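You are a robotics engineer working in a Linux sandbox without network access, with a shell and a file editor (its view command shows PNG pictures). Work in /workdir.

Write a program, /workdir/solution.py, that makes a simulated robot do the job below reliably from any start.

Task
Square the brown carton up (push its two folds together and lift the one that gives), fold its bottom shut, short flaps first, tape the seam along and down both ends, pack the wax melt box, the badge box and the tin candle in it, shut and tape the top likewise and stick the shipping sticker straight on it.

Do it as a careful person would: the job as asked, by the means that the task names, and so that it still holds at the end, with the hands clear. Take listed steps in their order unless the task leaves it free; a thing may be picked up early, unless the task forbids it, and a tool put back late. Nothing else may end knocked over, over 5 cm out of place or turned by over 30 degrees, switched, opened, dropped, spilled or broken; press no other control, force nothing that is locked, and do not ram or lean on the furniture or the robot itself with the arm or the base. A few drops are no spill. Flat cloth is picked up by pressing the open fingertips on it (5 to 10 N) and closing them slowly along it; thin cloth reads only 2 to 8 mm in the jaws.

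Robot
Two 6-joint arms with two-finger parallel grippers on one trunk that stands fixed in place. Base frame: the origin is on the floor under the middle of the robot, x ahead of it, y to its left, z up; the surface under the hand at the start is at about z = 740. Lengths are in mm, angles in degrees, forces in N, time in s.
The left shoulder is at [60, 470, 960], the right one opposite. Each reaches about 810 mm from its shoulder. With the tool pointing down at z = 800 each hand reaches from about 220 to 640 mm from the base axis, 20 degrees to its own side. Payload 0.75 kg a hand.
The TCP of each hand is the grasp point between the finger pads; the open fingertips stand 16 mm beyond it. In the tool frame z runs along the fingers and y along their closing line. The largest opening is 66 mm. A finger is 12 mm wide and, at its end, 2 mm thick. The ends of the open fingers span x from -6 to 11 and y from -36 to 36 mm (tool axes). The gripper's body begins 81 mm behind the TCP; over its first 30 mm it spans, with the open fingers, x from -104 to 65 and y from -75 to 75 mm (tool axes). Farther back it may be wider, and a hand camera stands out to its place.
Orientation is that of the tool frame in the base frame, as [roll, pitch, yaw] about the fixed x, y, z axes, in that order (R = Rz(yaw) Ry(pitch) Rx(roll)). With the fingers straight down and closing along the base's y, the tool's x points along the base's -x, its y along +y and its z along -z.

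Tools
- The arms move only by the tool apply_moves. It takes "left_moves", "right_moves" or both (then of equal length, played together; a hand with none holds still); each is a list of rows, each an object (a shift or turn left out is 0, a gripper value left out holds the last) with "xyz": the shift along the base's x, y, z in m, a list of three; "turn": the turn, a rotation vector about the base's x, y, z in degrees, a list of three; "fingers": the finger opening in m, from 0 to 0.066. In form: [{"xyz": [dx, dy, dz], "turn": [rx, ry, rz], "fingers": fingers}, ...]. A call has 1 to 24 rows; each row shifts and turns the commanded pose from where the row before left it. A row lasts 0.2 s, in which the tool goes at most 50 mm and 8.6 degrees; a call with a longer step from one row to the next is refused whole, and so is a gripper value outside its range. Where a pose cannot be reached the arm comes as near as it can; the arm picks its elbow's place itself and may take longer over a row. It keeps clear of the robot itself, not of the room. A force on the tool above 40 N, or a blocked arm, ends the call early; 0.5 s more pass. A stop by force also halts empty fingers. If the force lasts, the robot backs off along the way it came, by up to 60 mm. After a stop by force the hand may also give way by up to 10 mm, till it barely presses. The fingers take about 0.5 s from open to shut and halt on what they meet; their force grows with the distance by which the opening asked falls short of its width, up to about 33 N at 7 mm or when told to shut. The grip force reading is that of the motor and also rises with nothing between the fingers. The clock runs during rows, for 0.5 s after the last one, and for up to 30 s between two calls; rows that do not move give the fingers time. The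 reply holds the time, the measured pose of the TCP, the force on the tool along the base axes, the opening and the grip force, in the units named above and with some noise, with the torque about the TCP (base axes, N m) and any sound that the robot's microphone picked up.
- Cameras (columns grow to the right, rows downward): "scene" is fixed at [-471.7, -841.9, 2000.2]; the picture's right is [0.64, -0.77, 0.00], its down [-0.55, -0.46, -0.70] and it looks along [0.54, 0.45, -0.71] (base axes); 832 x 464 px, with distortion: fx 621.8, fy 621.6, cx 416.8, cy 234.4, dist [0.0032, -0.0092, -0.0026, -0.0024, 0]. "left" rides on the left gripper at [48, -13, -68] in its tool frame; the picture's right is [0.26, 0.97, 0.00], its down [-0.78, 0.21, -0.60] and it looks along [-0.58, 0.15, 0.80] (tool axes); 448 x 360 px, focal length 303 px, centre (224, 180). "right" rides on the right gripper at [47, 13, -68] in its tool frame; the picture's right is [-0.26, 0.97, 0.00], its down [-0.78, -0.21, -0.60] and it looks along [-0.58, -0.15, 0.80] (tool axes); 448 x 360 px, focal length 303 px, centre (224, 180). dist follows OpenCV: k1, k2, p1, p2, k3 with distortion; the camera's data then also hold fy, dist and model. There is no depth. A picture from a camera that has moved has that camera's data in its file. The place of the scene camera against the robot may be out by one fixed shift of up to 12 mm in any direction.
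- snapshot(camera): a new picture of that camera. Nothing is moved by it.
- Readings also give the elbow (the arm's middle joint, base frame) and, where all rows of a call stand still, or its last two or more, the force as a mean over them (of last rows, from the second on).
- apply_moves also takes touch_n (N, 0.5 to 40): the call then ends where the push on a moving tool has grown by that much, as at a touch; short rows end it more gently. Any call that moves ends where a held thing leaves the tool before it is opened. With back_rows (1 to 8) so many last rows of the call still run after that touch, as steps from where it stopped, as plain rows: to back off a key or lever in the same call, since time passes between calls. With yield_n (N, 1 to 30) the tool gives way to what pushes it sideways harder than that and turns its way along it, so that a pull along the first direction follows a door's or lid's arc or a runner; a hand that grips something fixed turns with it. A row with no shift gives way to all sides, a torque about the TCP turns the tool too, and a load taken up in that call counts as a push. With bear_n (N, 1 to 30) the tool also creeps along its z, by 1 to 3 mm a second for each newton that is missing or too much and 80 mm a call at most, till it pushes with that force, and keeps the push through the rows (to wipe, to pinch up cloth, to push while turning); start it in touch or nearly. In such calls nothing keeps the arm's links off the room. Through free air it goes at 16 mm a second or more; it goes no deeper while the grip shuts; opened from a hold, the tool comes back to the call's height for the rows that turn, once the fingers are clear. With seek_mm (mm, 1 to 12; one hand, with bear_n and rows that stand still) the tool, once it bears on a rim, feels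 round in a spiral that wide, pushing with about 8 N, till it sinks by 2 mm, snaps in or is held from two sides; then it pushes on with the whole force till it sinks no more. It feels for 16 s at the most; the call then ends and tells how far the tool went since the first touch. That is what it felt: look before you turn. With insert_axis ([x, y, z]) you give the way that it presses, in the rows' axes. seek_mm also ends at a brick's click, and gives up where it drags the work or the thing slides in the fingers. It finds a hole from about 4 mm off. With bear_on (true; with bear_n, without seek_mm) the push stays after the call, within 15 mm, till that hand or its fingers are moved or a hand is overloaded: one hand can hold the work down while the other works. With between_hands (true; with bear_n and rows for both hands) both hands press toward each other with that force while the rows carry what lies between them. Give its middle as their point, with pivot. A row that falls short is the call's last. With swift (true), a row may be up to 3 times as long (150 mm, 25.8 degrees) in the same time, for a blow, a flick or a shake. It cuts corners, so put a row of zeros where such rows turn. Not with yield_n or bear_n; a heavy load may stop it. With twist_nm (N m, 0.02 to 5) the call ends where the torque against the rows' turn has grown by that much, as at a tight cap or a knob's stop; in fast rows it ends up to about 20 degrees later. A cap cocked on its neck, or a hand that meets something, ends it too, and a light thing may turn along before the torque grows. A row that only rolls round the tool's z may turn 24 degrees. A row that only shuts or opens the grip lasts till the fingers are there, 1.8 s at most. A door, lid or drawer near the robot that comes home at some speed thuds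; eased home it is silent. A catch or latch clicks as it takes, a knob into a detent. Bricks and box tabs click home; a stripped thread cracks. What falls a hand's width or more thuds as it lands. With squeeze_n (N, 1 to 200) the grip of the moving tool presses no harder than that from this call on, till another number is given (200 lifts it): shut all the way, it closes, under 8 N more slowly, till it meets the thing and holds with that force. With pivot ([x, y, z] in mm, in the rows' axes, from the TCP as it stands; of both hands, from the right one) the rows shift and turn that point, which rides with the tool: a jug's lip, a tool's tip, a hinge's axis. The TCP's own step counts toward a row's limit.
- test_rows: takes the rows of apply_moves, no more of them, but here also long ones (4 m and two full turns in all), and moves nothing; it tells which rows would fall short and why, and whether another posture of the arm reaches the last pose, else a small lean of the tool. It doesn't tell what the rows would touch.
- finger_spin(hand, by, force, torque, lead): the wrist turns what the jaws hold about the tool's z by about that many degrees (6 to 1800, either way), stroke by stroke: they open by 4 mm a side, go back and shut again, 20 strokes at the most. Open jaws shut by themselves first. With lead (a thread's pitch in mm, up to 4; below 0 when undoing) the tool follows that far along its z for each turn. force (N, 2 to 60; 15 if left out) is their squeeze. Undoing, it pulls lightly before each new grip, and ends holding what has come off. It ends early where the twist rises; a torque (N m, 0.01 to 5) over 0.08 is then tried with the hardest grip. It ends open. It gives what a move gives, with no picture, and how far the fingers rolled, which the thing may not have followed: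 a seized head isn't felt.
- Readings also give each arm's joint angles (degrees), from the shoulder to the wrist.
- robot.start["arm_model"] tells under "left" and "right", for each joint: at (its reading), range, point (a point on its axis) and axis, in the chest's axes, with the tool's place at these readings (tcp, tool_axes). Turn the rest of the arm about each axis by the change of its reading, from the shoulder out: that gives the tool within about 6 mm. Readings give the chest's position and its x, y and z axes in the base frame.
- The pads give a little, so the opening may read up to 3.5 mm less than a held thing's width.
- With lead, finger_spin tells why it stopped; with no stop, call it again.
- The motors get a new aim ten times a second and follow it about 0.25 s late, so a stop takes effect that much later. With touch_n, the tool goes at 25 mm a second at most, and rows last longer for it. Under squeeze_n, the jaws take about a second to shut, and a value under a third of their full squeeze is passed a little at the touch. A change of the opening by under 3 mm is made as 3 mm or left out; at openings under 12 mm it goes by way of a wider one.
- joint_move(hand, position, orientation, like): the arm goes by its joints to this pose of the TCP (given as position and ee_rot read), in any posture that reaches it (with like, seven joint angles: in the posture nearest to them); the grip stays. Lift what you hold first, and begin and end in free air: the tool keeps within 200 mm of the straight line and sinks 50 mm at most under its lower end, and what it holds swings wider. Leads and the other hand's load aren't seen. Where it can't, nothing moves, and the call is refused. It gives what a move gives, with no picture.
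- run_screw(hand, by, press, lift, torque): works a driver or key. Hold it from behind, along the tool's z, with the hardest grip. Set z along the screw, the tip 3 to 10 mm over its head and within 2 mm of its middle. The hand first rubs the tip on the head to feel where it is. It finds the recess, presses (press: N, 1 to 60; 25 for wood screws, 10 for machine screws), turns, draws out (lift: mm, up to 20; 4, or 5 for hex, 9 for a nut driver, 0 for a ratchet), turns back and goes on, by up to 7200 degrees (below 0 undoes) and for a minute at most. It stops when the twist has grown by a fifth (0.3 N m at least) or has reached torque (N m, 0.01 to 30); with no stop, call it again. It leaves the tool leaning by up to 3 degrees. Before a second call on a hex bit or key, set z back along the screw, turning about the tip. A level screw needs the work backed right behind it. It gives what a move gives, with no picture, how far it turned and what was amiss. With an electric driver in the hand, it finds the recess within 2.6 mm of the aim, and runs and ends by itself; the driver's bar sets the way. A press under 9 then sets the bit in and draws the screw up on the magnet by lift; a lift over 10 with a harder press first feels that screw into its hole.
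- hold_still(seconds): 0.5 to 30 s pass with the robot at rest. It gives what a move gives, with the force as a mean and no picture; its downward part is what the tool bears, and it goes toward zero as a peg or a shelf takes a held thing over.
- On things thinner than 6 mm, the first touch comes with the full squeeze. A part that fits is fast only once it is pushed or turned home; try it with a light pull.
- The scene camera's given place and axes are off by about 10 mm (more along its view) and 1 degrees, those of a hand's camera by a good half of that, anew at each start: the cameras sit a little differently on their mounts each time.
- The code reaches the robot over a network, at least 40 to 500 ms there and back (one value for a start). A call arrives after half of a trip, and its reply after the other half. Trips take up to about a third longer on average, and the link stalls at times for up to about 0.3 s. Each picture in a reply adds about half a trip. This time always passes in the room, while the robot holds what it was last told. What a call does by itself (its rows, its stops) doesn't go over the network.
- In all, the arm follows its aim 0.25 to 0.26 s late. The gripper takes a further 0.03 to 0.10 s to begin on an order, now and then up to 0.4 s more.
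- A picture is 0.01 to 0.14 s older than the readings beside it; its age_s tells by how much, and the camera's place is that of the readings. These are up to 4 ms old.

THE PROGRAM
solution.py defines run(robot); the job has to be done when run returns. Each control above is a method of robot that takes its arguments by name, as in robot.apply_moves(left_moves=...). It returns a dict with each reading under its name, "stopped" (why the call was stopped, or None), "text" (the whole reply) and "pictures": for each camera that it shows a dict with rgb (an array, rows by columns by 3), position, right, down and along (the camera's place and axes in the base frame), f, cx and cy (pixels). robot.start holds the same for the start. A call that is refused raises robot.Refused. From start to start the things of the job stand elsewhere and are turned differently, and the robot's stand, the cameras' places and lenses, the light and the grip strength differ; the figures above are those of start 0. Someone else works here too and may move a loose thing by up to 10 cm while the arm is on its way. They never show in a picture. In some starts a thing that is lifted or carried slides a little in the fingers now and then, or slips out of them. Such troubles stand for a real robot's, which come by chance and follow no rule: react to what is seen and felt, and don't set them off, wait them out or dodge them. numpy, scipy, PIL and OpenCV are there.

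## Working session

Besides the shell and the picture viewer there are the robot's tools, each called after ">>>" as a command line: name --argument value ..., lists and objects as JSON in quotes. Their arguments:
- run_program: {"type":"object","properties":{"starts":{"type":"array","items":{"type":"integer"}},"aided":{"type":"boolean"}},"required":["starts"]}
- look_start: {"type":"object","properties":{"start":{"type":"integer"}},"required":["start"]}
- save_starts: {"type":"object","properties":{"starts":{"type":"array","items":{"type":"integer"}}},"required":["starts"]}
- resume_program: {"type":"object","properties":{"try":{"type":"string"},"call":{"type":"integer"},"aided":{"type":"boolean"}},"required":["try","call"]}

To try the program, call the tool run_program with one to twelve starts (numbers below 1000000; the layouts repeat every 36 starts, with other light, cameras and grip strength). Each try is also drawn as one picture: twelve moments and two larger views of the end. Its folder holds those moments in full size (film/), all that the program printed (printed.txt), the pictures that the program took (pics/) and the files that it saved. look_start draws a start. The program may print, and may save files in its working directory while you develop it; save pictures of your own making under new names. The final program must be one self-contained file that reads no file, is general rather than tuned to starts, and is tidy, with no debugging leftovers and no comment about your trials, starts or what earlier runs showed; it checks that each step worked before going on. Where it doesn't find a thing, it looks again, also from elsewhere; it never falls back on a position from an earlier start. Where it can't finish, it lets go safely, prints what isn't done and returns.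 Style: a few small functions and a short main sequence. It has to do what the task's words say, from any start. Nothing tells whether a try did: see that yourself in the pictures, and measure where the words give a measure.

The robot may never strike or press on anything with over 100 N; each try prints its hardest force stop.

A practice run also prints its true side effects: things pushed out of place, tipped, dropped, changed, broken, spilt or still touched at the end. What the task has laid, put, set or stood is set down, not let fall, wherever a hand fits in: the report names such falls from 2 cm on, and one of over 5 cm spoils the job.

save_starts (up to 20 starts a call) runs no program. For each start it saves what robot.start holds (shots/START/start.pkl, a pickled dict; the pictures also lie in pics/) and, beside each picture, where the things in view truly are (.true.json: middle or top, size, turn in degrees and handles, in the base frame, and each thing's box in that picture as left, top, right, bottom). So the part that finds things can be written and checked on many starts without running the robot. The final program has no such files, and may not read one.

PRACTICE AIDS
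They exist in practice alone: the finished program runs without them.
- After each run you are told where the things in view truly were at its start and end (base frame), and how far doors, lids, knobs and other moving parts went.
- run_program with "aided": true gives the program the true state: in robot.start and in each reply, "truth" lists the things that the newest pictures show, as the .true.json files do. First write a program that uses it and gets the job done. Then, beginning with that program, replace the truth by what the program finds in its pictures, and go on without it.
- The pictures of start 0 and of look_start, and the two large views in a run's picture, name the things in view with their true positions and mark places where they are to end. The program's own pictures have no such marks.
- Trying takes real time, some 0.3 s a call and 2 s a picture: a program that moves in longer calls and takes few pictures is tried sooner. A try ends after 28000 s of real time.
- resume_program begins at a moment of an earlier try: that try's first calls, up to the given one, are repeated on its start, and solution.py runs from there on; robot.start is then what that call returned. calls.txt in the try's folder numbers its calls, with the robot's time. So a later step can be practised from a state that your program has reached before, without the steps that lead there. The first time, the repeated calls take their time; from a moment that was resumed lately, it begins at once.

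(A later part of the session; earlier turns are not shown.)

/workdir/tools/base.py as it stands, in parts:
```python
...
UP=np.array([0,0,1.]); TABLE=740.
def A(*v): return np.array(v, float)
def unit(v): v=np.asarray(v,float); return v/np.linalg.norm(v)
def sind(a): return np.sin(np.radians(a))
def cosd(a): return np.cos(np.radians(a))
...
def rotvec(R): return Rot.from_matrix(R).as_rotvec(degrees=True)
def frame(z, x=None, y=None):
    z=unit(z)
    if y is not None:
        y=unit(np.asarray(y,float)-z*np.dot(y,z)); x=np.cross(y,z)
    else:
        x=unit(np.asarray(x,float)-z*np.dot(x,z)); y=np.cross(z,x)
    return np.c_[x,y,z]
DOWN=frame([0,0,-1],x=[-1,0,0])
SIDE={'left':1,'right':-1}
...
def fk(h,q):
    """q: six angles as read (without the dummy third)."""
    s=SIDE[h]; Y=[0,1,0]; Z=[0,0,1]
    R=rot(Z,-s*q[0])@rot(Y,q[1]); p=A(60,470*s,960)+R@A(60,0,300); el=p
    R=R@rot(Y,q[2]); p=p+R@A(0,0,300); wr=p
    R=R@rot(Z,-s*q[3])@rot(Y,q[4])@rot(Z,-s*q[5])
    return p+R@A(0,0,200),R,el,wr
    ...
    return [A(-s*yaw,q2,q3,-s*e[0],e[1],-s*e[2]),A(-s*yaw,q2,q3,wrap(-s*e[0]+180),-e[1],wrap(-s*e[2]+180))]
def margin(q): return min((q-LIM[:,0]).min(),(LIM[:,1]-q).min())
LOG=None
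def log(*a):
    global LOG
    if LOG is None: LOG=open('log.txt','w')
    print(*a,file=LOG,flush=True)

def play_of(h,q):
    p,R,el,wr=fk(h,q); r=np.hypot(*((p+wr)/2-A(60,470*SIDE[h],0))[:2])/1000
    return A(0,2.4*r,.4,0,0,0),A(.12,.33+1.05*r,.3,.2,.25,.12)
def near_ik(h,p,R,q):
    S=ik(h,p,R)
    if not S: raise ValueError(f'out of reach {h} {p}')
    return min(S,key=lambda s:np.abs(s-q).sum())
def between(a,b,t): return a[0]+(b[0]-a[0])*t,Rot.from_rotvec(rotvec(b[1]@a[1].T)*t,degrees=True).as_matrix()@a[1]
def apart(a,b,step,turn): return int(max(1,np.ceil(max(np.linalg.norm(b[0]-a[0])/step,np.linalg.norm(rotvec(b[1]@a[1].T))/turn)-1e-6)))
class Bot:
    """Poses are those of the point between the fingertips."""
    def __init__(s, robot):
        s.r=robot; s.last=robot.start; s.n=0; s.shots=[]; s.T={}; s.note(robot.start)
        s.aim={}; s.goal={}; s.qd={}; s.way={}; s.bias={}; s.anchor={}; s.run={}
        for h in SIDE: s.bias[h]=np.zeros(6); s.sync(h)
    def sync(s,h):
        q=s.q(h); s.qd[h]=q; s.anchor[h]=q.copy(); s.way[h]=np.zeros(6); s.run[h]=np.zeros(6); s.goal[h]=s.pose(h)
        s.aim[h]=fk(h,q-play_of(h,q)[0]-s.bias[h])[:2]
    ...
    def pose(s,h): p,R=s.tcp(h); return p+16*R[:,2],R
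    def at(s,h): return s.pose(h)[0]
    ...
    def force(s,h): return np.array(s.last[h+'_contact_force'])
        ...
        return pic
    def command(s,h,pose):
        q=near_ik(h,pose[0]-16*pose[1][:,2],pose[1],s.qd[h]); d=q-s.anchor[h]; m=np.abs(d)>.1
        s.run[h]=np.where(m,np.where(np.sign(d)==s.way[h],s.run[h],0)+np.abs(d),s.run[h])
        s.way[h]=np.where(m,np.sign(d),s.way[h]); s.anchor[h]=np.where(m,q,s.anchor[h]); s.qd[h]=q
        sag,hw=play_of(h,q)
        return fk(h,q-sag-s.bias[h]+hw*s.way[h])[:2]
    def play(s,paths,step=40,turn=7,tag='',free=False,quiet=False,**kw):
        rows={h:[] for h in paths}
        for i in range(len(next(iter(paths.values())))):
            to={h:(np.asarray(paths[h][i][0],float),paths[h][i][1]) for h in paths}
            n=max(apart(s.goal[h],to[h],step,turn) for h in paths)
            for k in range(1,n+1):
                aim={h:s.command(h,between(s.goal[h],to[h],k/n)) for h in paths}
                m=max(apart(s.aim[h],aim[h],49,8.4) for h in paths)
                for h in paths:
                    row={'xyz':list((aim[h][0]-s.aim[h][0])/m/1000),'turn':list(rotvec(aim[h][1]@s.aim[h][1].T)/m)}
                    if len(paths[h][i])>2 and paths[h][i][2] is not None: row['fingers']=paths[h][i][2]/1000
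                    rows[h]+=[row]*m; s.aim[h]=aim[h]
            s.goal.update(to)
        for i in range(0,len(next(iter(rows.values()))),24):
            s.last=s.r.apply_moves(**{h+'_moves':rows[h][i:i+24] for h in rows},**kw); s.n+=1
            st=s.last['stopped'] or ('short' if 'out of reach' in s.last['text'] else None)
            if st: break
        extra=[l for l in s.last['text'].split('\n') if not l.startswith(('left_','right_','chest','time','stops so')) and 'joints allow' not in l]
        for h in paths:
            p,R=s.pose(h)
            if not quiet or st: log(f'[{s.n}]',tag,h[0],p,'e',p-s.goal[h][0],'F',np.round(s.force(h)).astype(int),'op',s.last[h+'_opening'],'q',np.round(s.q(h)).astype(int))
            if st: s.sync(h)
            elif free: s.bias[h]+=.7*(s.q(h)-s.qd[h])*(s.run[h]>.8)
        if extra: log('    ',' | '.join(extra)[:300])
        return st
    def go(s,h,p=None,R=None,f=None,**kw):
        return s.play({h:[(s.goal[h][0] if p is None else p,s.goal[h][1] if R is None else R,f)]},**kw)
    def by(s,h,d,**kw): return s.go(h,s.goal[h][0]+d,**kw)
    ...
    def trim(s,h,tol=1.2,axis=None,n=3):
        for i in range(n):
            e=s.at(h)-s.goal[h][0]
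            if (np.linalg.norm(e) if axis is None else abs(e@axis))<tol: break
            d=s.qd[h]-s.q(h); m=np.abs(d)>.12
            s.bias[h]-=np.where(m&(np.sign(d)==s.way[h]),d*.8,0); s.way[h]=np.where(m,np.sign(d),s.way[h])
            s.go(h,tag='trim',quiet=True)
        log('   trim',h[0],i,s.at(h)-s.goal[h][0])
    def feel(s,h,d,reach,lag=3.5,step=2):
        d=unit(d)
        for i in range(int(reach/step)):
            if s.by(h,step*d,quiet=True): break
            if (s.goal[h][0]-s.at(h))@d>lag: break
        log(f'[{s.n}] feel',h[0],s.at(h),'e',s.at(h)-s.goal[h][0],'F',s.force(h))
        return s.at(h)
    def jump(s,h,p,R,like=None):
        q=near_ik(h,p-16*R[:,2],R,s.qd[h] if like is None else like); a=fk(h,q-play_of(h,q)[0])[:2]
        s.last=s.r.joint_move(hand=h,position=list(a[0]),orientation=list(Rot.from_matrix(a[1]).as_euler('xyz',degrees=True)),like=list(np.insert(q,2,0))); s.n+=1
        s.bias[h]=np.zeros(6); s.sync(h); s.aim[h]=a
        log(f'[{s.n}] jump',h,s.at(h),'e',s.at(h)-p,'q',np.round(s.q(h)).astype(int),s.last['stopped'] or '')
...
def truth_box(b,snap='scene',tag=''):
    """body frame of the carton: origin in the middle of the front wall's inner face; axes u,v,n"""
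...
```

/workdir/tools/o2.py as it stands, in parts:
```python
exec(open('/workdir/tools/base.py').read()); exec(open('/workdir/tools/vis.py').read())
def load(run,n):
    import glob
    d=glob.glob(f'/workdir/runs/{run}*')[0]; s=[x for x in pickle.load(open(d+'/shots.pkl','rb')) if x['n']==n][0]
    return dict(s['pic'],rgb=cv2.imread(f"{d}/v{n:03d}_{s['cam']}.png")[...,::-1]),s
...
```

>>> resume_program --try "025_start33" --call 50 --aided true

```text
start 33: the program ran to its end; ended at 103 s after 75 calls; force stops 0; side effects: order carton right is still touched; order carton back is still touched; order carton left is still touched; picture: runs/029_start33/film.png
truly, at the start (base frame, mm): brown carton middle [469.0, -5.0, 742.0], turned -90.0 degrees; wax melt box middle [469.0, 180.0, 756.0], turned 0.0 degrees; brown carton inside top [424.0, -5.0, 818.0], turned -90.0 degrees; badge box middle [612.0, 133.0, 754.0], turned 179.0 degrees; tin candle middle [457.0, 272.0, 758.0], turned 40.0 degrees; shipping sticker middle [554.0, 290.0, 815.0], turned -90.0 degrees; brown carton front bottom flap middle [380.0, -5.0, 742.0], turned to 0.0 degrees (shut 90.0, open 0.0); brown carton back bottom flap middle [380.0, -155.0, 751.0], turned to 0.0 degrees (shut 90.0, open 0.0); brown carton left bottom flap middle [384.0, 25.0, 748.0], turned to 0.0 degrees (shut 90.0, open 0.0); label feeder middle [580.0, 290.0, 777.0], turned -90.0 degrees; brown carton right bottom flap middle [384.0, -185.0, 744.0], turned to -0.0 degrees (shut 90.0, open 0.0); brown carton left wall middle [469.0, 25.0, 748.0], turned to 2.0 degrees (shut 90.0, open 0.0); brown carton back wall middle [469.0, -155.0, 751.0], turned to 178.0 degrees (shut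 90.0, open 0.0); brown carton right wall middle [469.0, -185.0, 744.0], turned to 2.0 degrees (shut 90.0, open 0.0); brown carton left top flap middle [554.0, 25.0, 748.0], turned to 0.0 degrees (shut 90.0, open 0.0); brown carton front top flap middle [558.0, -5.0, 742.0], turned to 0.0 degrees (shut 90.0, open 0.0)
truly, at the end (base frame, mm): wax melt box middle [469.0, 180.0, 756.0], turned 0.0 degrees; badge box middle [612.0, 133.0, 754.0], turned 179.0 degrees; tin candle middle [457.0, 272.0, 758.0], turned 40.0 degrees; shipping sticker middle [554.0, 290.0, 815.0], turned -90.0 degrees; brown carton right wall middle [431.0, -205.0, 811.0], turned to 65.7 degrees (shut 90.0, open 0.0); brown carton left bottom flap middle [393.0, 22.0, 813.0], turned to 0.0 degrees (shut 90.0, open 0.0); brown carton left top flap middle [559.0, -14.0, 813.0], turned to 0.0 degrees (shut 90.0, open 0.0); brown carton back wall middle [447.0, -130.0, 882.0], turned to 114.3 degrees (shut 90.0, open 0.0); brown carton back top flap middle [534.0, -149.0, 882.0], turned to 0.0 degrees (shut 90.0, open 0.0); brown carton back bottom flap middle [360.0, -112.0, 882.0], turned to 0.0 degrees (shut 90.0, open 0.0); label feeder middle [580.0, 290.0, 777.0], turned -90.0 degrees; leaflet middle [848.0, -80.0, 873.0], turned -90.0 degrees
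truly, parts that move: brown carton front bottom flap turns from 90 (shut) to 0 (open) degrees: 0 at the start, 0 to 0 on the way, 0 at the end; brown carton back bottom flap turns from 90 (shut) to 0 (open) degrees: 0 at the start, 0 to 0 on the way, 0 at the end; brown carton left bottom flap turns from 90 (shut) to 0 (open) degrees: 0 at the start, 0 to 0 on the way, 0 at the end; brown carton right bottom flap turns from 90 (shut) to 0 (open) degrees: -0 at the start, -0 to -0 on the way, -0 at the end; brown carton left wall turns from 90 (shut) to 0 (open) degrees: 2 at the start, 2 to 65.7 on the way, 65.7 at the end; brown carton back wall turns from 90 (shut) to 0 (open) degrees: 178 at the start, 114.3 to 178 on the way, 114.3 at the end; brown carton right wall turns from 90 (shut) to 0 (open) degrees: 2 at the start, 2 to 65.7 on the way, 65.7 at the end; brown carton left top flap turns from 90 (shut) to 0 (open) degrees: 0 at the start, 0 to 0 on the way, 0 at the end
```

```bash
cd /workdir; tools/lg | grep -v 'snap' | cut -c1-110
```

```text
[1] r [383. -419.8 910.2] e [3. 0.2 10.2] F [3 1 0] op 65.8 q [9 -1 118 -1 62 9]
 box o [444.5 -65.9 743.7] c [432.8 -139.9 746.5] u az -99.0 uz 0.00 vz 0.00 th 2.0
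left [[3.8 2.8 1.8 0.8 -0.2 -1.2 -2.2]
 [1.6 1.6 1.5 1.5 1.6 1.6 1.5]
 [2. 2. 4.7 5.3 5.2 6.5 8.8]]
right [[1.5 0.5 -0.5 -1.5 -2.5 -3.5 -4.5]
 [2.9 1.3 1.1 -0.1 -0.8 -1.1 -1.1]
 [1.7 2.3 1. 0.8 0.8 9.5 9.1]]
== variant 3.5 8.7
 box o [444.6 -65.9 743.7] c [432.9 -139.9 746.2] u az -99.0 uz -0.00 vz 0.00 th 2.0
 trim l 2 [-1.3 -1.1 -0.2]
 trim r 1 [-0.2 -1.2 -0.3]
[44] push2 l [460.2 39.6 744.2] e [-0.4 3.8 0.5] F [-3 5 2] op 0.0 q [38 53 68 33 49 10]
[44] push2 r [407. -317.6 746.4] e [1.8 -1.8 0.4] F [-2 -2 2] op 0.0 q [9 27 124 57 32 -31]
[47] push32 l [484.6 39.5 743.8] e [28.7 33.2 0.1] F [-4 18 8] op 0.0 q [38 56 62 30 51 14]
[47] push32 r [417.7 -315.1 741.1] e [7.9 -28.9 -4.9] F [-5 -16 3] op 0.0 q [10 28 122 55 30 -27]
 box o [465.1 -63.7 743.7] c [450.5 -137.3 746.3] u az -101.2 uz -0.00 vz -0.00 th 2.0
[49] lift r [417. -314.8 749.1] e [7.2 -28.6 -5.9] F [0 -16 -3] op 0.0 q [10 27 122 53 31 -24]
 box o [465. -63.6 746.2] c [450.4 -137.1 750.6] u az -101.3 uz 0.02 vz 0.00 th 2.0
[51] lift r [417. -314. 759.2] e [7.2 -27.8 -4.8] F [-2 -14 -3] op 0.0 q [10 25 122 51 32 -22]
 box o [465.2 -63.3 749.1] c [450.5 -136.6 755.5] u az -101.4 uz 0.05 vz 0.00 th 2.0
== variant 4.5 9.7
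 box o [446.9 -62.7 743.7] c [434.1 -136.6 746.2] u az -99.8 uz -0.00 vz -0.00 th 2.0
 trim l 0 [-2.1 1.8 -0.2]
 trim r 0 [-0.6 0.3 0.3]
[59] push2 l [464. 42.3 744.2] e [-0.5 3.5 -0.6] F [-4 4 1] op 0.0 q [38 53 68 33 49 9]
[59] push2 r [402.6 -314.2 746.6] e [-1.1 -2.2 -0.3] F [-3 -2 3] op 0.0 q [10 27 125 57 32 -30]
[62] push32 l [487.9 43.9 744.9] e [28.5 34.7 0.2] F [-4 17 7] op 0.0 q [37 56 62 30 51 14]
[62] push32 r [416.5 -310.1 745.3] e [7.7 -27.6 -1.7] F [-8 -18 10] op 0.0 q [11 28 123 56 30 -26]
 box o [468.4 -59.4 744.3] c [453.2 -132.8 746.6] u az -101.7 uz -0.00 vz 0.00 th 2.0
[64] lift r [416.1 -309.4 751.2] e [7.3 -27. -4.7] F [-1 -14 -2] op 0.0 q [11 27 123 54 31 -24]
 box o [468.7 -59.3 743.9] c [453.5 -132.6 749. ] u az -101.8 uz -0.00 vz -0.00 th 4.0
[66] lift r [416.1 -308.5 760.9] e [7.3 -26.1 -4. ] F [-1 -12 -3] op 0.0 q [11 25 122 52 32 -22]
 box o [468.9 -59.3 744.1] c [453.5 -132. 754.1] u az -102.0 uz -0.00 vz -0.00 th 7.6
[68] th20 r [413.4 -304.6 792.7] e [6. -14.3 -0.6] F [2 -6 -1] op 0.0 q [11 20 123 47 36 -16]
 box o [468. -59.6 750.4] c [452.2 -130.5 769.2] u az -102.5 uz 0.06 vz 0.00 th 10.9
[70] th30 r [416.6 -297.7 816.2] e [7.3 -18.3 -0.8] F [-2 -8 -1] op 0.0 q [12 17 121 42 39 -9]
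 box o [467.9 -60.5 749.6] c [453.3 -126.9 781.3] u az -102.4 uz 0.05 vz 0.00 th 21.8
[72] th45 r [420.5 -268.1 850.5] e [7.1 -12.2 2.5] F [-1 -6 2] op 0.0 q [17 14 117 38 42 1]
 box o [464.9 -64.2 743.8] c [453.8 -114.2 798.5] u az -102.6 uz -0.00 vz -0.00 th 47.0
[74] th60 r [425.7 -234.6 877.8] e [7. -9.4 5.8] F [-1 -5 3] op 0.0 q [21 13 112 34 45 9]
 box o [460. -69.8 743.7] c [453.4 -100.1 812. ] u az -102.2 uz -0.00 vz 0.00 th 65.7
```

```bash
cd /workdir
cat > /tmp/k.py <<'E'
import sys; sys.path.insert(0,'/workdir/tools')
from base import *
def jac(h,q):
    p,R=fk(h,q)[:2]; J=np.zeros((6,6))
    for i in range(6):
        d=np.zeros(6); d[i]=.01; p2,R2=fk(h,q+d)[:2]
        J[:3,i]=(p2-p)/1000/np.radians(.01); J[3:,i]=rotvec(R2@R.T)/.01
    return J
for run in ('013_start33','013_start38'):
    D=pickle.load(open(f'/workdir/runs/{run}/D.pkl','rb')); M=[];F=[]
    for h,cp,cR,p,R,q,f,tag in D:
        q=near_ik(h,p,R,np.array(q) if len(q)==6 else np.delete(q,2)); qc=near_ik(h,cp,cR,q); Ji=np.linalg.inv(jac(h,q)).T
        dq=np.radians(q-qc); r=np.hypot(*((p+fk(h,q)[3])/2-A(60,470*SIDE[h],0))[:2])/1000
        M.append(np.c_[(Ji*dq)[:3],Ji[:3,1]*r,Ji[:3,2],Ji[:3,1]]); F.append(f)
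    M=np.vstack(M); F=np.concatenate(F); k,*_=np.linalg.lstsq(M,F,rcond=None)
    print(k,np.std(M@k-F),np.std(F))
E
python3 /tmp/k.py
```

```text
[10.3 53.3 13.9  9.8 -0.2 -4.9 -2.  -0.1  0.3] 1.0838607909019566 2.4102864809632596
[14.7 46.9  7.   8.5 -2.6 -4.5 -0.9  0.  -0.1] 1.2775670081111479 2.588313758597991
```

```bash
cd /workdir; python3 - <<'E'
s=open('tools/base.py').read()
s=s.replace("""        extra=[l for l""","""        for h in paths: s.hist.append((h,s.aim[h],s.tcp(h),s.q(h),s.force(h),np.array(s.last[h+'_ft_torque']),st,tag))
        extra=[l for l""")
s=s.replace("s.n=0; s.shots=[]","s.n=0; s.hist=[]; s.shots=[]")
s=s.replace("def margin(q)","""def jac(h,q):
    p,R=fk(h,q)[:2]; J=np.zeros((6,6))
    for i in range(6):
        d=np.zeros(6); d[i]=.01; p2,R2=fk(h,q+d)[:2]
        J[:3,i]=(p2-p)/1000/np.radians(.01); J[3:,i]=rotvec(R2@R.T)/.01
    return J
def margin(q)""")
open('tools/base.py','w').write(s)
E
cat > tools/e21.py <<'E'
def run(robot):
    b=Bot(robot); rng=np.random.default_rng(0)
    b.go('right',A(380,-420,900),DOWN,66,free=True)
    for z,pl,pr in ((A(0,-.5,-1),A(330,90,0),A(400,-400,0)),(A(.5,0,-1),A(360,90,0),A(560,-400,0))):
        W={'left':(pl,frame(z,x=A(-1,0,0))),'right':(pr,frame(z*A(1,-1,1),x=A(-1,0,0)))}
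        b.play({h:[(W[h][0]+830*UP,W[h][1],0),(W[h][0]+750*UP,W[h][1],0)] for h in W},free=True,quiet=True)
        for h in W: b.feel(h,-UP,30,lag=5)
        g=dict(b.goal)
        for i in range(14):
            b.play({h:[(g[h][0]+rng.normal(0,1,3)*A(7,7,1),Rot.from_rotvec(rng.normal(0,1.5,3),degrees=True).as_matrix()@g[h][1])]*3 for h in W},quiet=True,tag='id')
        b.play({h:[(g[h][0]+80*UP,g[h][1])] for h in W},quiet=True)
    pickle.dump(b.hist,open('hist.pkl','wb'))
E
cat tools/base.py tools/e21.py > solution.py
cat > tools/kfit.py <<'E'
import sys,glob; sys.path.insert(0,'/workdir/tools')
from base import *
np.set_printoptions(precision=2)
H=pickle.load(open(sorted(glob.glob('/workdir/runs/*/hist.pkl'))[-1],'rb'))
for hand in SIDE:
    X=[];Y=[];r=[]
    for h,aim,tcp,q,F,T,st,tag in H:
        if st or h!=hand: continue
        qc=near_ik(h,*aim,q); X.append(np.radians(q-qc)); Y.append(jac(h,q).T@np.r_[F,T]); r.append(play_of(h,q)[0][1])
    X=np.array(X);Y=np.array(Y);r=np.array(r)
    for j in range(6):
        M=np.c_[X[:,j],np.ones(len(X)),r][:,:3 if j==1 else 2]; k=np.linalg.lstsq(M,Y[:,j],rcond=None)[0]
        print(hand,j+1,k,'res %.2f of %.2f'%(np.std(M@k-Y[:,j]),np.std(Y[:,j])),'dq sd %.2f'%np.degrees(X[:,j].std()))
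E
```

```text
(no output)
```

>>> resume_program --try "025_start33" --call 50 --aided true

```text
start 33: the program ran to its end; ended at 110 s after 62 calls; force stops 11, the hardest at 62 N; side effects: none; picture: runs/030_start33/film.png
truly, at the start (base frame, mm): brown carton middle [469.0, -5.0, 742.0], turned -90.0 degrees; wax melt box middle [469.0, 180.0, 756.0], turned 0.0 degrees; brown carton inside top [424.0, -5.0, 818.0], turned -90.0 degrees; badge box middle [612.0, 133.0, 754.0], turned 179.0 degrees; tin candle middle [457.0, 272.0, 758.0], turned 40.0 degrees; shipping sticker middle [554.0, 290.0, 815.0], turned -90.0 degrees; brown carton front bottom flap middle [380.0, -5.0, 742.0], turned to 0.0 degrees (shut 90.0, open 0.0); brown carton back bottom flap middle [380.0, -155.0, 751.0], turned to 0.0 degrees (shut 90.0, open 0.0); brown carton left bottom flap middle [384.0, 25.0, 748.0], turned to 0.0 degrees (shut 90.0, open 0.0); label feeder middle [580.0, 290.0, 777.0], turned -90.0 degrees; brown carton right bottom flap middle [384.0, -185.0, 744.0], turned to -0.0 degrees (shut 90.0, open 0.0); brown carton left wall middle [469.0, 25.0, 748.0], turned to 2.0 degrees (shut 90.0, open 0.0); brown carton back wall middle [469.0, -155.0, 751.0], turned to 178.0 degrees (shut 90.0, open 0.0); brown carton right wall middle [469.0, -185.0, 744.0], turned to 2.0 degrees (shut 90.0, open 0.0); brown carton left top flap middle [554.0, 25.0, 748.0], turned to 0.0 degrees (shut 90.0, open 0.0); brown carton front top flap middle [558.0, -5.0, 742.0], turned to 0.0 degrees (shut 90.0, open 0.0)
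truly, at the end (base frame, mm): wax melt box middle [469.0, 180.0, 756.0], turned 0.0 degrees; brown carton inside top [401.0, -59.0, 818.0], turned -99.0 degrees; badge box middle [612.0, 133.0, 754.0], turned 179.0 degrees; tin candle middle [457.0, 272.0, 758.0], turned 40.0 degrees; shipping sticker middle [554.0, 290.0, 815.0], turned -90.0 degrees; brown carton left bottom flap middle [365.0, -23.0, 748.0], turned to 0.0 degrees (shut 90.0, open 0.0); brown carton front bottom flap middle [357.0, -52.0, 742.0], turned to 0.0 degrees (shut 90.0, open 0.0); brown carton left wall middle [449.0, -36.0, 748.0], turned to 2.0 degrees (shut 90.0, open 0.0); brown carton back top flap middle [509.0, -228.0, 751.0], turned to 0.0 degrees (shut 90.0, open 0.0); brown carton left top flap middle [533.0, -49.0, 748.0], turned to 0.0 degrees (shut 90.0, open 0.0); brown carton back wall middle [421.0, -214.0, 751.0], turned to 178.0 degrees (shut 90.0, open 0.0); brown carton front top flap middle [532.0, -80.0, 742.0], turned to 0.0 degrees (shut 90.0, open 0.0); label feeder middle [580.0, 290.0, 777.0], turned -90.0 degrees; brown carton back bottom flap middle [333.0, -200.0, 751.0], turned to 0.0 degrees (shut 90.0, open 0.0); leaflet middle [848.0, -80.0, 873.0], turned -90.0 degrees
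truly, parts that move: brown carton front bottom flap turns from 90 (shut) to 0 (open) degrees: 0 at the start, 0 to 0 on the way, 0 at the end; brown carton back bottom flap turns from 90 (shut) to 0 (open) degrees: 0 at the start, 0 to 0 on the way, 0 at the end; brown carton left bottom flap turns from 90 (shut) to 0 (open) degrees: 0 at the start, 0 to 0 on the way, 0 at the end; brown carton right bottom flap turns from 90 (shut) to 0 (open) degrees: -0 at the start, -0 to -0 on the way, 0 at the end; brown carton left wall turns from 90 (shut) to 0 (open) degrees: 2 at the start, 2 to 2 on the way, 2 at the end; brown carton back wall turns from 90 (shut) to 0 (open) degrees: 178 at the start, 178 to 178 on the way, 178 at the end; brown carton right wall turns from 90 (shut) to 0 (open) degrees: 2 at the start, 2 to 2 on the way, 2 at the end; brown carton left top flap turns from 90 (shut) to 0 (open) degrees: 0 at the start, 0 to 0 on the way, 0 at the end
```

```bash
cd /workdir; tools/lg | cut -c1-110; python3 tools/kfit.py
```

```text
[1] r [382.7 -420.5 909.9] e [2.7 -0.5 9.9] F [4 1 0] op 65.8 q [9 -1 118 -1 62 10]
[10] feel l [329.7 90. 740.7] e [-0.3 0. 6.7] F [-12.8 18.9 26.1]
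[19] feel r [395.7 -400.8 738.4] e [-4.3 -0.8 6.4] F [-17.3 -3.4 29. ]
[20] id l [329.3 89.9 741.2] e [-1.6 0.9 6.6] F [-1 1 0] op 0.0 q [46 33 111 51 24 1]
[20] id r [397.5 -400. 740.6] e [-11.6 -6.7 9.3] F [-1 -2 2] op 0.0 q [-5 28 123 44 40 -42]
 stopped in row 2 (right hand): the force on the tool passed its limit at 54 N (the readings are from after th
[21] id l [328.4 89.5 740.9] e [14.7 1.1 8.1] F [-1 2 2] op 0.0 q [46 33 112 57 22 -5]
[21] id r [397.4 -399.8 739.3] e [-5.5 -7.1 7.4] F [-2 -1 5] op 0.0 q [-6 29 123 47 42 -46]
 stopped in row 3 (right hand): the force on the tool passed its limit at 49 N (the readings are from after th
[23] id l [330.6 86.1 744.2] e [5.2 -3. 9.4] F [0 0 1] op 0.0 q [46 33 111 56 24 -5]
[23] id r [397.5 -399.7 739.4] e [-11.9 -5.2 7.2] F [-3 -2 6] op 0.0 q [-5 29 123 45 41 -44]
 stopped in row 1 (left hand): the force on the tool passed its limit at 40 N (the readings are from after the
[25] id l [332.4 88.5 741.1] e [5.4 6.7 5.4] F [-3 4 6] op 0.2 q [45 34 110 55 25 -2]
[25] id r [398. -400.3 739.4] e [-13.1 -9.6 6.7] F [-4 -2 11] op 0.0 q [-4 28 123 43 39 -39]
 stopped in row 3 (right hand): the force on the tool passed its limit at 50 N (the readings are from after th
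[26] id l [334.7 88.2 741.5] e [-2.4 2.6 5.6] F [-4 6 10] op 0.2 q [46 34 111 56 23 -3]
[26] id r [397.9 -400.1 739.4] e [-2.5 -14.1 7.2] F [-1 1 5] op 0.0 q [-4 27 124 45 38 -40]
 stopped in row 3 (right hand): the force on the tool passed its limit at 48 N (the readings are from after th
[27] id l [331.3 91.7 741.8] e [10.2 -2.7 7.2] F [-2 1 6] op 0.0 q [48 32 112 48 20 8]
[27] id r [397.9 -400.3 739.3] e [-0.1 -11.4 7.7] F [-3 -2 8] op 0.0 q [-4 28 123 43 40 -40]
 stopped in row 3 (right hand): the force on the tool passed its limit at 40 N (the readings are from after th
[28] id l [331. 90.4 741.4] e [-0.1 4.5 8.7] F [-3 6 9] op 0.2 q [45 34 112 57 24 -4]
[28] id r [398. -400.5 739.2] e [-0.8 7.1 6.3] F [-4 -1 11] op 0.0 q [-4 28 123 43 39 -41]
 stopped in row 3 (left hand): the force on the tool passed its limit at 41 N (the readings are from after the
[32] id l [329.5 91.3 741.4] e [-2.8 3.8 9.3] F [-2 0 0] op 0.0 q [46 33 111 50 24 3]
[32] id r [397.9 -400.9 739.4] e [-0.1 -1.5 8.3] F [-5 -2 8] op 0.0 q [-5 28 124 46 39 -43]
 stopped in row 3 (left hand): the force on the tool passed its limit at 62 N (the readings are from after the
[41] feel l [358.9 91.2 743.5] e [-1.1 1.2 5.5] F [-10.8 11.5 21.8]
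[47] r [557. -403.5 744.8] e [-3. -3.5 6.8] F [-5 -1 7] op 0.2 q [10 35 107 -22 14 30]
 stopped in row 1 (right hand): the force on the tool passed its limit at 43 N (the readings are from after th
[47] feel r [557. -403.5 744.8] e [0. 0. 0.] F [-5.4 -0.9 7.4]
[56] id l [363.2 91.5 748.7] e [3.2 -3.9 11.3] F [-1 3 1] op 0.0 q [62 37 102 -47 36 99]
[56] id r [566.3 -388.1 745.1] e [-10. 8.2 1.2] F [-3 0 6] op 0.0 q [13 36 104 -33 16 41]
 stopped in row 3 (right hand): the force on the tool passed its limit at 40 N (the readings are from after th
[60] id l [364.5 84. 743.8] e [-4.1 1.7 4.8] F [-2 2 7] op 0.0 q [62 39 99 -43 37 95]
[60] id r [549.3 -400.6 746. ] e [-1.2 -1.8 0.9] F [-2 0 1] op 0.0 q [11 33 110 -32 11 41]
 stopped in row 3 (left hand): the force on the tool passed its limit at 40 N (the readings are from after the
left 1 [66.88  0.01] res 0.32 of 0.66 dq sd 0.49
left 2 [ 75.63 -29.17  24.83] res 2.52 of 2.96 dq sd 0.87
left 3 [137.36   0.03] res 1.20 of 1.64 dq sd 0.47
left 4 [14.03 -0.05] res 0.22 of 0.26 dq sd 0.54
left 5 [59.05  0.22] res 0.97 of 1.18 dq sd 0.65
left 6 [-0.04 -0.  ] res 0.04 of 0.04 dq sd 0.66
right 1 [67.39 -0.37] res 0.30 of 0.76 dq sd 0.60
right 2 [143.57   6.7   -7.75] res 1.96 of 2.95 dq sd 0.99
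right 3 [160.56  -1.96] res 1.09 of 1.87 dq sd 0.54
right 4 [1.57 0.06] res 0.28 of 0.28 dq sd 1.72
right 5 [91.33  0.86] res 0.96 of 1.31 dq sd 0.56
right 6 [ 0.39 -0.02] res 0.03 of 0.04 dq sd 1.56
```

```bash
cd /workdir; cat > /tmp/k2.py <<'E'
import sys,glob; sys.path.insert(0,'/workdir/tools')
from base import *
np.set_printoptions(precision=2)
H=pickle.load(open(sorted(glob.glob('/workdir/runs/*/hist.pkl'))[-1],'rb'))
for hand in ['left']:
    for h,aim,tcp,q,F,T,st,tag in H[:60]:
        if h!=hand: continue
        qc=near_ik(h,*aim,q); print('S' if st else ' ',q-qc,jac(h,q).T@np.r_[F,T])
E
python3 /tmp/k2.py
```

```text
  [-0.12  0.31 -0.18 -0.29  0.08  0.  ] [-0.08 -0.2  -0.2   0.   -0.02 -0.01]
  [-0.14  0.26 -0.04  0.11  0.06 -0.47] [ 0.06 -0.28 -0.01 -0.03  0.12 -0.04]
  [-0.14  0.38  0.02  0.42 -0.01 -0.67] [-0.26 -1.06 -0.56  0.03 -0.07 -0.01]
  [-0.18  0.33  0.06  0.66  0.01 -1.14] [-0.09 -0.64 -0.47  0.07 -0.01  0.  ]
  [-0.12  0.32  0.14  0.3   0.04 -0.74] [ 0.25 -0.98 -1.    0.15 -0.09 -0.02]
  [-0.21  0.07  0.18  0.44  0.25 -0.97] [-0.27 -2.01  0.21 -0.09  0.48 -0.04]
  [-0.25 -0.2   0.25  0.33  0.4  -0.84] [-0.34 -4.27  0.61 -0.11  1.06 -0.01]
  [-0.4  -0.34  0.46 -0.82  1.26  0.24] [-0.33 -5.36  3.27 -0.48  2.29 -0.02]
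  [-0.49 -0.6   0.52 -0.7   1.46  0.02] [-0.28 -7.1   3.41 -0.46  2.75 -0.  ]
S [-0.68  0.93  0.09  0.42  1.92 -1.13] [-0.07  0.29  0.59 -0.11  0.08 -0.02]
S [-1.8  -0.19 -1.52 -2.89  1.41  2.03] [-0.29 -0.44  0.36 -0.05  0.05  0.01]
  [ 0.39 -0.91  0.92 -0.96  1.37  0.77] [ 0.16 -8.4   3.56 -0.44  3.12 -0.01]
S [ -2.98   1.66  -0.43  11.76   4.18 -15.81] [ 0.02 -0.52 -0.39  0.04 -0.09 -0.02]
  [ 1.6  -0.5  -0.13 -0.57  0.79  0.68] [ 2.15 -8.04 -2.92  0.7   1.38 -0.04]
S [-1.8  -0.6   1.38  2.68  0.61 -3.02] [ 0.   -1.53  0.64 -0.08  0.56  0.01]
S [-0.54 -0.7   0.29 -1.55  1.62  1.1 ] [-0.   -3.18  0.64 -0.05  0.81  0.02]
S [-0.8   1.3  -0.72  0.77 -0.22 -0.63] [ 0.48 -2.39 -0.65  0.18  0.37  0.03]
S [-0.56 -1.3   1.29 -1.65  0.85  0.81] [-0.53 -2.48  0.85 -0.15  0.72  0.01]
  [-1.14  1.08 -0.49  0.68 -0.79 -0.99] [-1.17 -2.35 -3.3   0.33 -1.09  0.01]
  [ 0.91 -0.89  1.2  -0.14  0.39  0.38] [ 0.99 -7.23  2.91 -0.22  2.93  0.06]
  [ 1.04  0.88  0.5   0.01 -0.23 -0.21] [ 1.55 -0.81  0.97  0.14  1.02  0.03]
S [-0.82 -1.24  0.18 -2.86  2.81  2.4 ] [0.55 0.18 0.54 0.03 0.33 0.03]
  [-0.2  -0.83  0.19 -0.91  1.14  0.08] [-0.48 -8.14  2.71 -0.43  2.62  0.01]
  [ 0.02  2.48  0.3   0.37 -0.49 -0.73] [-0.37  0.6   0.25 -0.06 -0.13  0.04]
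  [-0.23  0.58 -0.11  0.38  0.13 -0.49] [ 0.08 -0.55 -0.35 -0.   -0.03  0.04]
  [-0.17  0.72 -0.15  0.46  0.28 -0.88] [-0.14 -0.56 -0.12 -0.03  0.1   0.01]
  [-0.19  0.67 -0.02  0.57  0.26 -1.05] [-0.09 -0.51 -0.09  0.    0.18  0.05]
  [-0.12  0.51 -0.07  0.61  0.55 -1.1 ] [-0.   -2.55  0.09 -0.01  0.81  0.02]
  [-0.1   0.24 -0.06  0.84  0.71 -1.46] [-0.15 -3.31  1.15  0.16  1.56  0.  ]
  [-0.05 -0.02 -0.03  0.9   0.96 -1.64] [ 0.13 -4.59  1.47  0.21  2.06 -0.03]
  [-0.01 -0.26 -0.01  0.94  1.21 -1.81] [ 0.74 -6.95  1.14  0.17  2.48 -0.08]
```

```bash
cd /workdir; python3 - <<'E'
s=open('tools/base.py').read()
s=s.replace("""    def command(s,h,pose):""","""    def command(s,h,pose,F):""")
s=s.replace("""        return fk(h,q-sag-s.bias[h]+hw*s.way[h])[:2]""","""        give=np.degrees(jac(h,q).T@np.r_[F,np.cross(.016*pose[1][:,2],F)]/STIFF) if F.any() else 0
        return fk(h,q-sag-s.bias[h]+hw*s.way[h]+give)[:2]""")
s=s.replace("""            n=max(apart(s.goal[h],to[h],step,turn) for h in paths)""","""            F={h:np.asarray(paths[h][i][3],float) if len(paths[h][i])>3 else np.zeros(3) for h in paths}
            n=max(max(apart(s.goal[h],to[h],step,turn),int(np.linalg.norm(F[h]-s.push[h])/3)) for h in paths)""")
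s=s.replace("s.command(h,between(s.goal[h],to[h],k/n))","s.command(h,between(s.goal[h],to[h],k/n),s.push[h]+(F[h]-s.push[h])*k/n)")
s=s.replace("            s.goal.update(to)\n","            s.goal.update(to); s.push.update(F)\n")
s=s.replace("s.aim={}; s.goal={};","s.aim={}; s.push={}; s.goal={};")
s=s.replace("        q=s.q(h); s.qd[h]=q;","        s.push[h]=np.zeros(3); q=s.q(h); s.qd[h]=q;")
s=s.replace("LIM=A(","STIFF=A(72,380,300,30,115,30)\nLIM=A(")
s=s.replace("""    def go(s,h,p=None,R=None,f=None,**kw):
        return s.play({h:[(s.goal[h][0] if p is None else p,s.goal[h][1] if R is None else R,f)]},**kw)""","""    def go(s,h,p=None,R=None,f=None,F=(0,0,0),**kw):
        return s.play({h:[(s.goal[h][0] if p is None else p,s.goal[h][1] if R is None else R,f,F)]},**kw)""")
s=s.replace("""    def jump(s""","""    def touch(s,hs,d,reach,lag=2.6):
        \"\"\"1 mm steps along d until each hand stalls; where they stand then\"\"\"
        d=unit(d); go=list(hs); e0={h:min(1,(s.goal[h][0]-s.at(h))@d) for h in hs}; out={}
        for i in range(int(reach)):
            st=s.play({h:[(s.goal[h][0]+d,s.goal[h][1])] for h in go},quiet=True)
            for h in list(go):
                e=(s.goal[h][0]-s.at(h))@d
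                if st or e>max(e0[h],0)+lag: go.remove(h); out[h]=s.at(h); log(f'[{s.n}] touch',h[0],s.at(h),'lag %.1f'%e,s.force(h))
            if not go: break
        return out
    def jump(s""")
open('tools/base.py','w').write(s)
E
cat > tools/e22.py <<'E'
def run(robot):
    b=Bot(robot)
    b.go('right',A(380,-420,900),DOWN,66,free=True)
    def where():
        B=truth_box(b); u,v=B['R'][:,0],B['R'][:,1]; o=B['o']*A(1,1,0)+TABLE*UP
        return u,v,lambda a,c,z:o+a*u+c*v+z*UP
    u,v,P=where(); L=28
    RL=frame(sind(L)*u-cosd(L)*UP,x=-v); RR=frame(-sind(L)*u-cosd(L)*UP,x=-v)
    b.play({'left':[(P(-118,0,70),RL,0)],'right':[(P(270,0,70),RR,0)]},free=True,quiet=True)
    b.play({'left':[(P(-118,0,10),RL,0)],'right':[(P(270,0,10),RR,0)]},free=True,quiet=True)
    Z={h:p[2]-TABLE+.5 for h,p in b.touch(SIDE,-UP,25).items()}
    hl,hr=4,9.3
    b.play({h:[(b.goal[h][0]+15*UP,b.goal[h][1])] for h in SIDE},quiet=True)
    zl,zr=Z['left']+hl-4*sind(L),Z['right']+hr-4*sind(L)
    b.play({'left':[(P(-116,0,18),RL),(P(-116,0,zl+1),RL)],'right':[(P(266,0,22),RR),(P(266,0,zr+1),RR)]},quiet=True)
    b.play({'left':[(P(-110,0,zl),RL)],'right':[(P(260,0,zr),RR)]},quiet=True)
    b.trim('left',axis=UP,tol=.5); b.trim('right',axis=UP,tol=.5)
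    for F in (4,20):
        b.play({'left':[(P(-107,0,zl),RL,0,F*u)],'right':[(P(257,0,zr),RR,0,-F*u)]},step=6,tag=f'push{F}')
    truth_box(b)
    pl,pr=b.at('left'),b.at('right'); dr=0
    for t in [6,10,16,24,32,40,50,60,68,76,84,92,100,108,116,124,112,100,92]:
        r=cosd(t)*u+sind(t)*UP; tg=-sind(t)*u+cosd(t)*UP
        S=np.interp(t,[8,35,60,95,125],[20,12,9,8,3]); M=2.5*min(1,(t-2)/35)
        F=M*tg-S*r
        mv={'right':[(pr+(150+dr)*r-150*(cosd(2)*u+sind(2)*UP),RR,0,F)]}
        if t<=76: mv['left']=[(pl,RL,0,-(F@u)*u)]
        elif t==84: b.go('left',pl-30*u+5*UP); b.by('left',-60*u+140*UP)
        b.play(mv,step=6,tag=f'th{t}')
        dr+=.6*(b.at('right')-b.goal['right'][0])@r
        if t in(10,32,60,76,84,100,124,92): truth_box(b)
    b.by('right',20*u+30*UP); truth_box(b)
    robot.hold_still(seconds=20); truth_box(b)
    pickle.dump(b.hist,open('hist.pkl','wb'))
E
cat tools/base.py tools/e22.py > solution.py
```

```text
(no output)
```

>>> resume_program --try "025_start33" --call 50 --aided true

```text
start 33: the program ran to its end; ended at 117 s after 62 calls; force stops 0; side effects: none; picture: runs/031_start33/film.png
truly, at the start (base frame, mm): brown carton middle [469.0, -5.0, 742.0], turned -90.0 degrees; wax melt box middle [469.0, 180.0, 756.0], turned 0.0 degrees; brown carton inside top [424.0, -5.0, 818.0], turned -90.0 degrees; badge box middle [612.0, 133.0, 754.0], turned 179.0 degrees; tin candle middle [457.0, 272.0, 758.0], turned 40.0 degrees; shipping sticker middle [554.0, 290.0, 815.0], turned -90.0 degrees; brown carton front bottom flap middle [380.0, -5.0, 742.0], turned to 0.0 degrees (shut 90.0, open 0.0); brown carton back bottom flap middle [380.0, -155.0, 751.0], turned to 0.0 degrees (shut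 90.0, open 0.0); brown carton left bottom flap middle [384.0, 25.0, 748.0], turned to 0.0 degrees (shut 90.0, open 0.0); label feeder middle [580.0, 290.0, 777.0], turned -90.0 degrees; brown carton right bottom flap middle [384.0, -185.0, 744.0], turned to -0.0 degrees (shut 90.0, open 0.0); brown carton left wall middle [469.0, 25.0, 748.0], turned to 2.0 degrees (shut 90.0, open 0.0); brown carton back wall middle [469.0, -155.0, 751.0], turned to 178.0 degrees (shut 90.0, open 0.0); brown carton right wall middle [469.0, -185.0, 744.0], turned to 2.0 degrees (shut 90.0, open 0.0); brown carton left top flap middle [554.0, 25.0, 748.0], turned to 0.0 degrees (shut 90.0, open 0.0); brown carton front top flap middle [558.0, -5.0, 742.0], turned to 0.0 degrees (shut 90.0, open 0.0)
truly, at the end (base frame, mm): brown carton middle [404.0, -132.0, 742.0], turned -78.0 degrees; wax melt box middle [469.0, 180.0, 756.0], turned 0.0 degrees; badge box middle [612.0, 133.0, 754.0], turned 179.0 degrees; tin candle middle [457.0, 272.0, 758.0], turned 40.0 degrees; shipping sticker middle [554.0, 290.0, 815.0], turned -90.0 degrees; brown carton left wall middle [398.0, -102.0, 748.0], turned to 2.0 degrees (shut 90.0, open 0.0); brown carton front top flap middle [491.0, -113.0, 742.0], turned to 0.1 degrees (shut 90.0, open 0.0); brown carton left top flap middle [481.0, -84.0, 748.0], turned to 0.0 degrees (shut 90.0, open 0.0); brown carton front bottom flap middle [317.0, -151.0, 742.0], turned to 0.0 degrees (shut 90.0, open 0.0); brown carton left bottom flap middle [315.0, -120.0, 748.0], turned to 0.0 degrees (shut 90.0, open 0.0); brown carton back wall middle [436.0, -278.0, 751.0], turned to 178.0 degrees (shut 90.0, open 0.0); brown carton back top flap middle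 [523.0, -259.0, 751.0], turned to 0.0 degrees (shut 90.0, open 0.0); brown carton right wall middle [443.0, -308.0, 744.0], turned to 2.0 degrees (shut 90.0, open 0.0); brown carton back bottom flap middle [350.0, -297.0, 751.0], turned to 0.0 degrees (shut 90.0, open 0.0); brown carton right top flap middle [526.0, -289.0, 744.0], turned to 0.0 degrees (shut 90.0, open 0.0); label feeder middle [580.0, 290.0, 777.0], turned -90.0 degrees
truly, parts that move: brown carton front bottom flap turns from 90 (shut) to 0 (open) degrees: 0 at the start, 0 to 0 on the way, 0 at the end; brown carton back bottom flap turns from 90 (shut) to 0 (open) degrees: 0 at the start, 0 to 0 on the way, 0 at the end; brown carton left bottom flap turns from 90 (shut) to 0 (open) degrees: 0 at the start, 0 to 0 on the way, 0 at the end; brown carton right bottom flap turns from 90 (shut) to 0 (open) degrees: -0 at the start, -0 to -0 on the way, 0 at the end; brown carton left wall turns from 90 (shut) to 0 (open) degrees: 2 at the start, 2 to 2 on the way, 2 at the end; brown carton back wall turns from 90 (shut) to 0 (open) degrees: 178 at the start, 178 to 178 on the way, 178 at the end; brown carton right wall turns from 90 (shut) to 0 (open) degrees: 2 at the start, 2 to 2 on the way, 2 at the end; brown carton left top flap turns from 90 (shut) to 0 (open) degrees: 0 at the start, 0 to 0 on the way, 0 at the end
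```

```bash
cd /workdir; tools/lg | grep -v snap | sed 's/ op .*//' | cut -c1-110
```

```text
[1] r [383. -419.8 910.2] e [3. 0.2 10.2] F [3 1 0]
 box o [444.5 -65.9 743.7] c [432.8 -139.9 746.5] u az -99.0 uz 0.00 vz 0.00 th 2.0
[16] touch l [465.7 48.1 741.5] lag 3.7 [-2.4 2.9 5.3]
[18] touch r [402.5 -333.3 739.3] lag 2.7 [-4.8 -2.3 9.2]
 trim l 0 [0.2 2.5 -0.4]
 trim r 2 [-0.2 0.9 0.7]
[25] push4 l [458.7 38.7 744.2] e [-2.5 -1.1 0.3] F [-4 7 2]
[25] push4 r [405.9 -318.5 749.2] e [1.6 1.2 1.5] F [-1 -6 0]
[26] push20 l [394.3 -24.5 752.5] e [-67. -64.3 8.6] F [-2 3 0]
[26] push20 r [396.9 -281.3 754.9] e [-7.4 38.5 7.2] F [0 0 -2]
 box o [406.4 -129.3 743.7] c [421.6 -202.7 746.3] u az -78.3 uz -0.00 vz -0.00 th 2.0
[28] th6 r [387.3 -245.4 771.8] e [-9.8 35.1 6.5] F [0 0 -2]
[28] th6 l [336.1 -72.2 765.5] e [-58.1 -47.8 12.9] F [2 -2 -1]
[29] th10 r [388.7 -225.5 778.9] e [-11.6 34.7 6.6] F [-1 -1 -2]
[29] th10 l [337.4 -72.6 767.6] e [-56.9 -48.1 15.1] F [3 -5 -2]
 box o [406.4 -129.3 743.7] c [421.6 -202.7 746.3] u az -78.3 uz -0.00 vz -0.00 th 2.0
[31] th16 r [390.4 -208.1 785.6] e [-13.2 31.6 5.1] F [0 0 -2]
[31] th16 l [343.6 -68.5 766.9] e [-50.7 -44. 14.4] F [2 -3 -1]
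[32] th24 r [393. -192.6 793.1] e [-13.6 27.3 4.5] F [0 -1 -2]
[32] th24 l [352. -61.7 766.2] e [-42.3 -37.2 13.7] F [1 -1 0]
[33] th32 r [395.9 -181.8 793.1] e [-13.4 21.5 -0.8] F [-3 -1 1]
[33] th32 l [360.1 -56.5 765.6] e [-34.1 -32. 13.1] F [1 -2 -1]
 box o [406.4 -129.3 743.7] c [421.6 -202.7 746.3] u az -78.3 uz -0.00 vz -0.00 th 2.0
[35] th40 r [399.1 -172.2 795.1] e [-12.5 16.7 -1.7] F [-2 -2 0]
[35] th40 l [366. -52.7 765.5] e [-28.2 -28.3 12.9] F [2 -2 -2]
[36] th50 r [402.1 -162.3 797.4] e [-11.6 13. -2.9] F [-3 -2 1]
[36] th50 l [371.2 -47.8 764.1] e [-23.1 -23.3 11.6] F [2 -3 -1]
[37] th60 r [405.4 -153.7 797.4] e [-10.3 9.5 -4.6] F [-2 -2 1]
[37] th60 l [375.2 -43.1 762.9] e [-19.1 -18.7 10.4] F [0 -1 -1]
 box o [406.4 -129.3 743.7] c [421.6 -202.7 746.3] u az -78.3 uz -0.00 vz -0.00 th 2.0
[39] th68 r [405.6 -147.3 794.2] e [-11.5 6.7 -7.1] F [-3 -1 0]
[39] th68 l [378.7 -40.4 762.5] e [-15.5 -15.9 10. ] F [1 -1 -1]
[40] th76 r [406.9 -142. 790.5] e [-11.5 3.4 -8.3] F [-2 -2 2]
[40] th76 l [383. -37.5 762.7] e [-11.3 -13. 10.2] F [0 0 0]
 box o [406.4 -129.3 743.7] c [421.6 -202.7 746.3] u az -78.3 uz -0.00 vz -0.00 th 2.0
[42] l [403.4 8.1 758.5] e [4.4 3. 1. ] F [4 -4 -2]
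[43] l [408.4 65.9 896.5] e [0.1 1.5 -0.8] F [2 -1 0]
[44] th84 r [410.9 -136.8 785.4] e [-8.7 1.2 -9.6] F [-2 -1 1]
 box o [406.4 -129.3 743.7] c [421.6 -202.7 746.3] u az -78.3 uz -0.00 vz -0.00 th 2.0
[46] th92 r [412.5 -133. 779.1] e [-8. -1.2 -10.4] F [-2 -2 1]
 box o [406.4 -129.3 743.7] c [421.6 -202.7 746.3] u az -78.3 uz -0.00 vz -0.00 th 2.0
[48] th100 r [414.9 -130.6 772.9] e [-6.4 -3.2 -9.8] F [-2 -1 2]
 box o [406.4 -129.3 743.7] c [421.6 -202.7 746.3] u az -78.3 uz -0.00 vz -0.00 th 2.0
[50] th108 r [416.2 -128.9 765.9] e [-5.5 -4.1 -9.8] F [-2 -1 2]
[51] th116 r [417.1 -128.2 759.9] e [-4.7 -4.2 -8.5] F [-3 -2 1]
[52] th124 r [418.5 -126.4 756.1] e [-3.2 -1.6 -5.9] F [0 0 2]
 box o [406.4 -129.3 743.7] c [421.6 -202.7 746.3] u az -78.3 uz -0.00 vz -0.00 th 2.0
[54] th112 r [417. -130.2 753.6] e [-4. -1.3 -6.6] F [2 2 -3]
[55] th100 r [415.5 -131.2 751. ] e [-5.1 0.7 -5.8] F [0 0 5]
 box o [406.4 -129.3 743.7] c [421.6 -202.7 746.3] u az -78.3 uz -0.00 vz -0.00 th 2.0
[57] th92 r [415.5 -131.2 750.7] e [-4.8 1.9 -2.8] F [-1 -1 11]
 box o [406.4 -129.3 743.7] c [421.6 -202.7 746.3] u az -78.3 uz -0.00 vz -0.00 th 2.0
[59] r [416.6 -151.5 781. ] e [-0.7 1.3 -2.6] F [2 1 -2]
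 box o [404.2 -131.7 743.7] c [420.3 -204.9 746.3] u az -77.7 uz -0.00 vz -0.00 th 2.0
 box o [404.2 -131.7 743.7] c [420.3 -204.9 746.3] u az -77.7 uz -0.00 vz -0.00 th 2.0
```

```bash
cd /workdir; python3 - <<'E'
s=open('tools/e22.py').read()
a=s.index("    hl,hr=4,9.3"); e=s.index("    truth_box(b)\n    pl,pr")
s=s[:a]+"""    RS={'left':RL,'right':RR}; U={'left':-106,'right':256}; want={'left':Z['left']+3.3-4*sind(L),'right':Z['right']+7.9-4*sind(L)}; z=dict(want)
    for i in range(4):
        b.play({h:[(P(U[h]-SIDE[h]*16,0,want[h]+8),RS[h]),(P(U[h]-SIDE[h]*8,0,z[h]),RS[h]),(P(U[h],0,z[h]),RS[h],0,3*SIDE[h]*u)] for h in SIDE},step=4,tag='seat')
        e={h:b.at(h)[2]-TABLE-want[h] for h in SIDE}; log('   e',e)
        if max(map(abs,e.values()))<.6: break
        for h in SIDE: z[h]-=e[h]
    p0={h:b.at(h) for h in SIDE}
    for F in (7,11,15,19):
        b.play({h:[(p0[h],RS[h],0,SIDE[h]*F*u)] for h in SIDE},step=6,tag=f'push{F}')
        if max(np.linalg.norm(b.at(h)-p0[h]) for h in SIDE)>12: truth_box(b); return
"""+s[e:]
open('tools/e22.py','w').write(s)
E
cat tools/base.py tools/e22.py > solution.py
```

```text
(no output)
```

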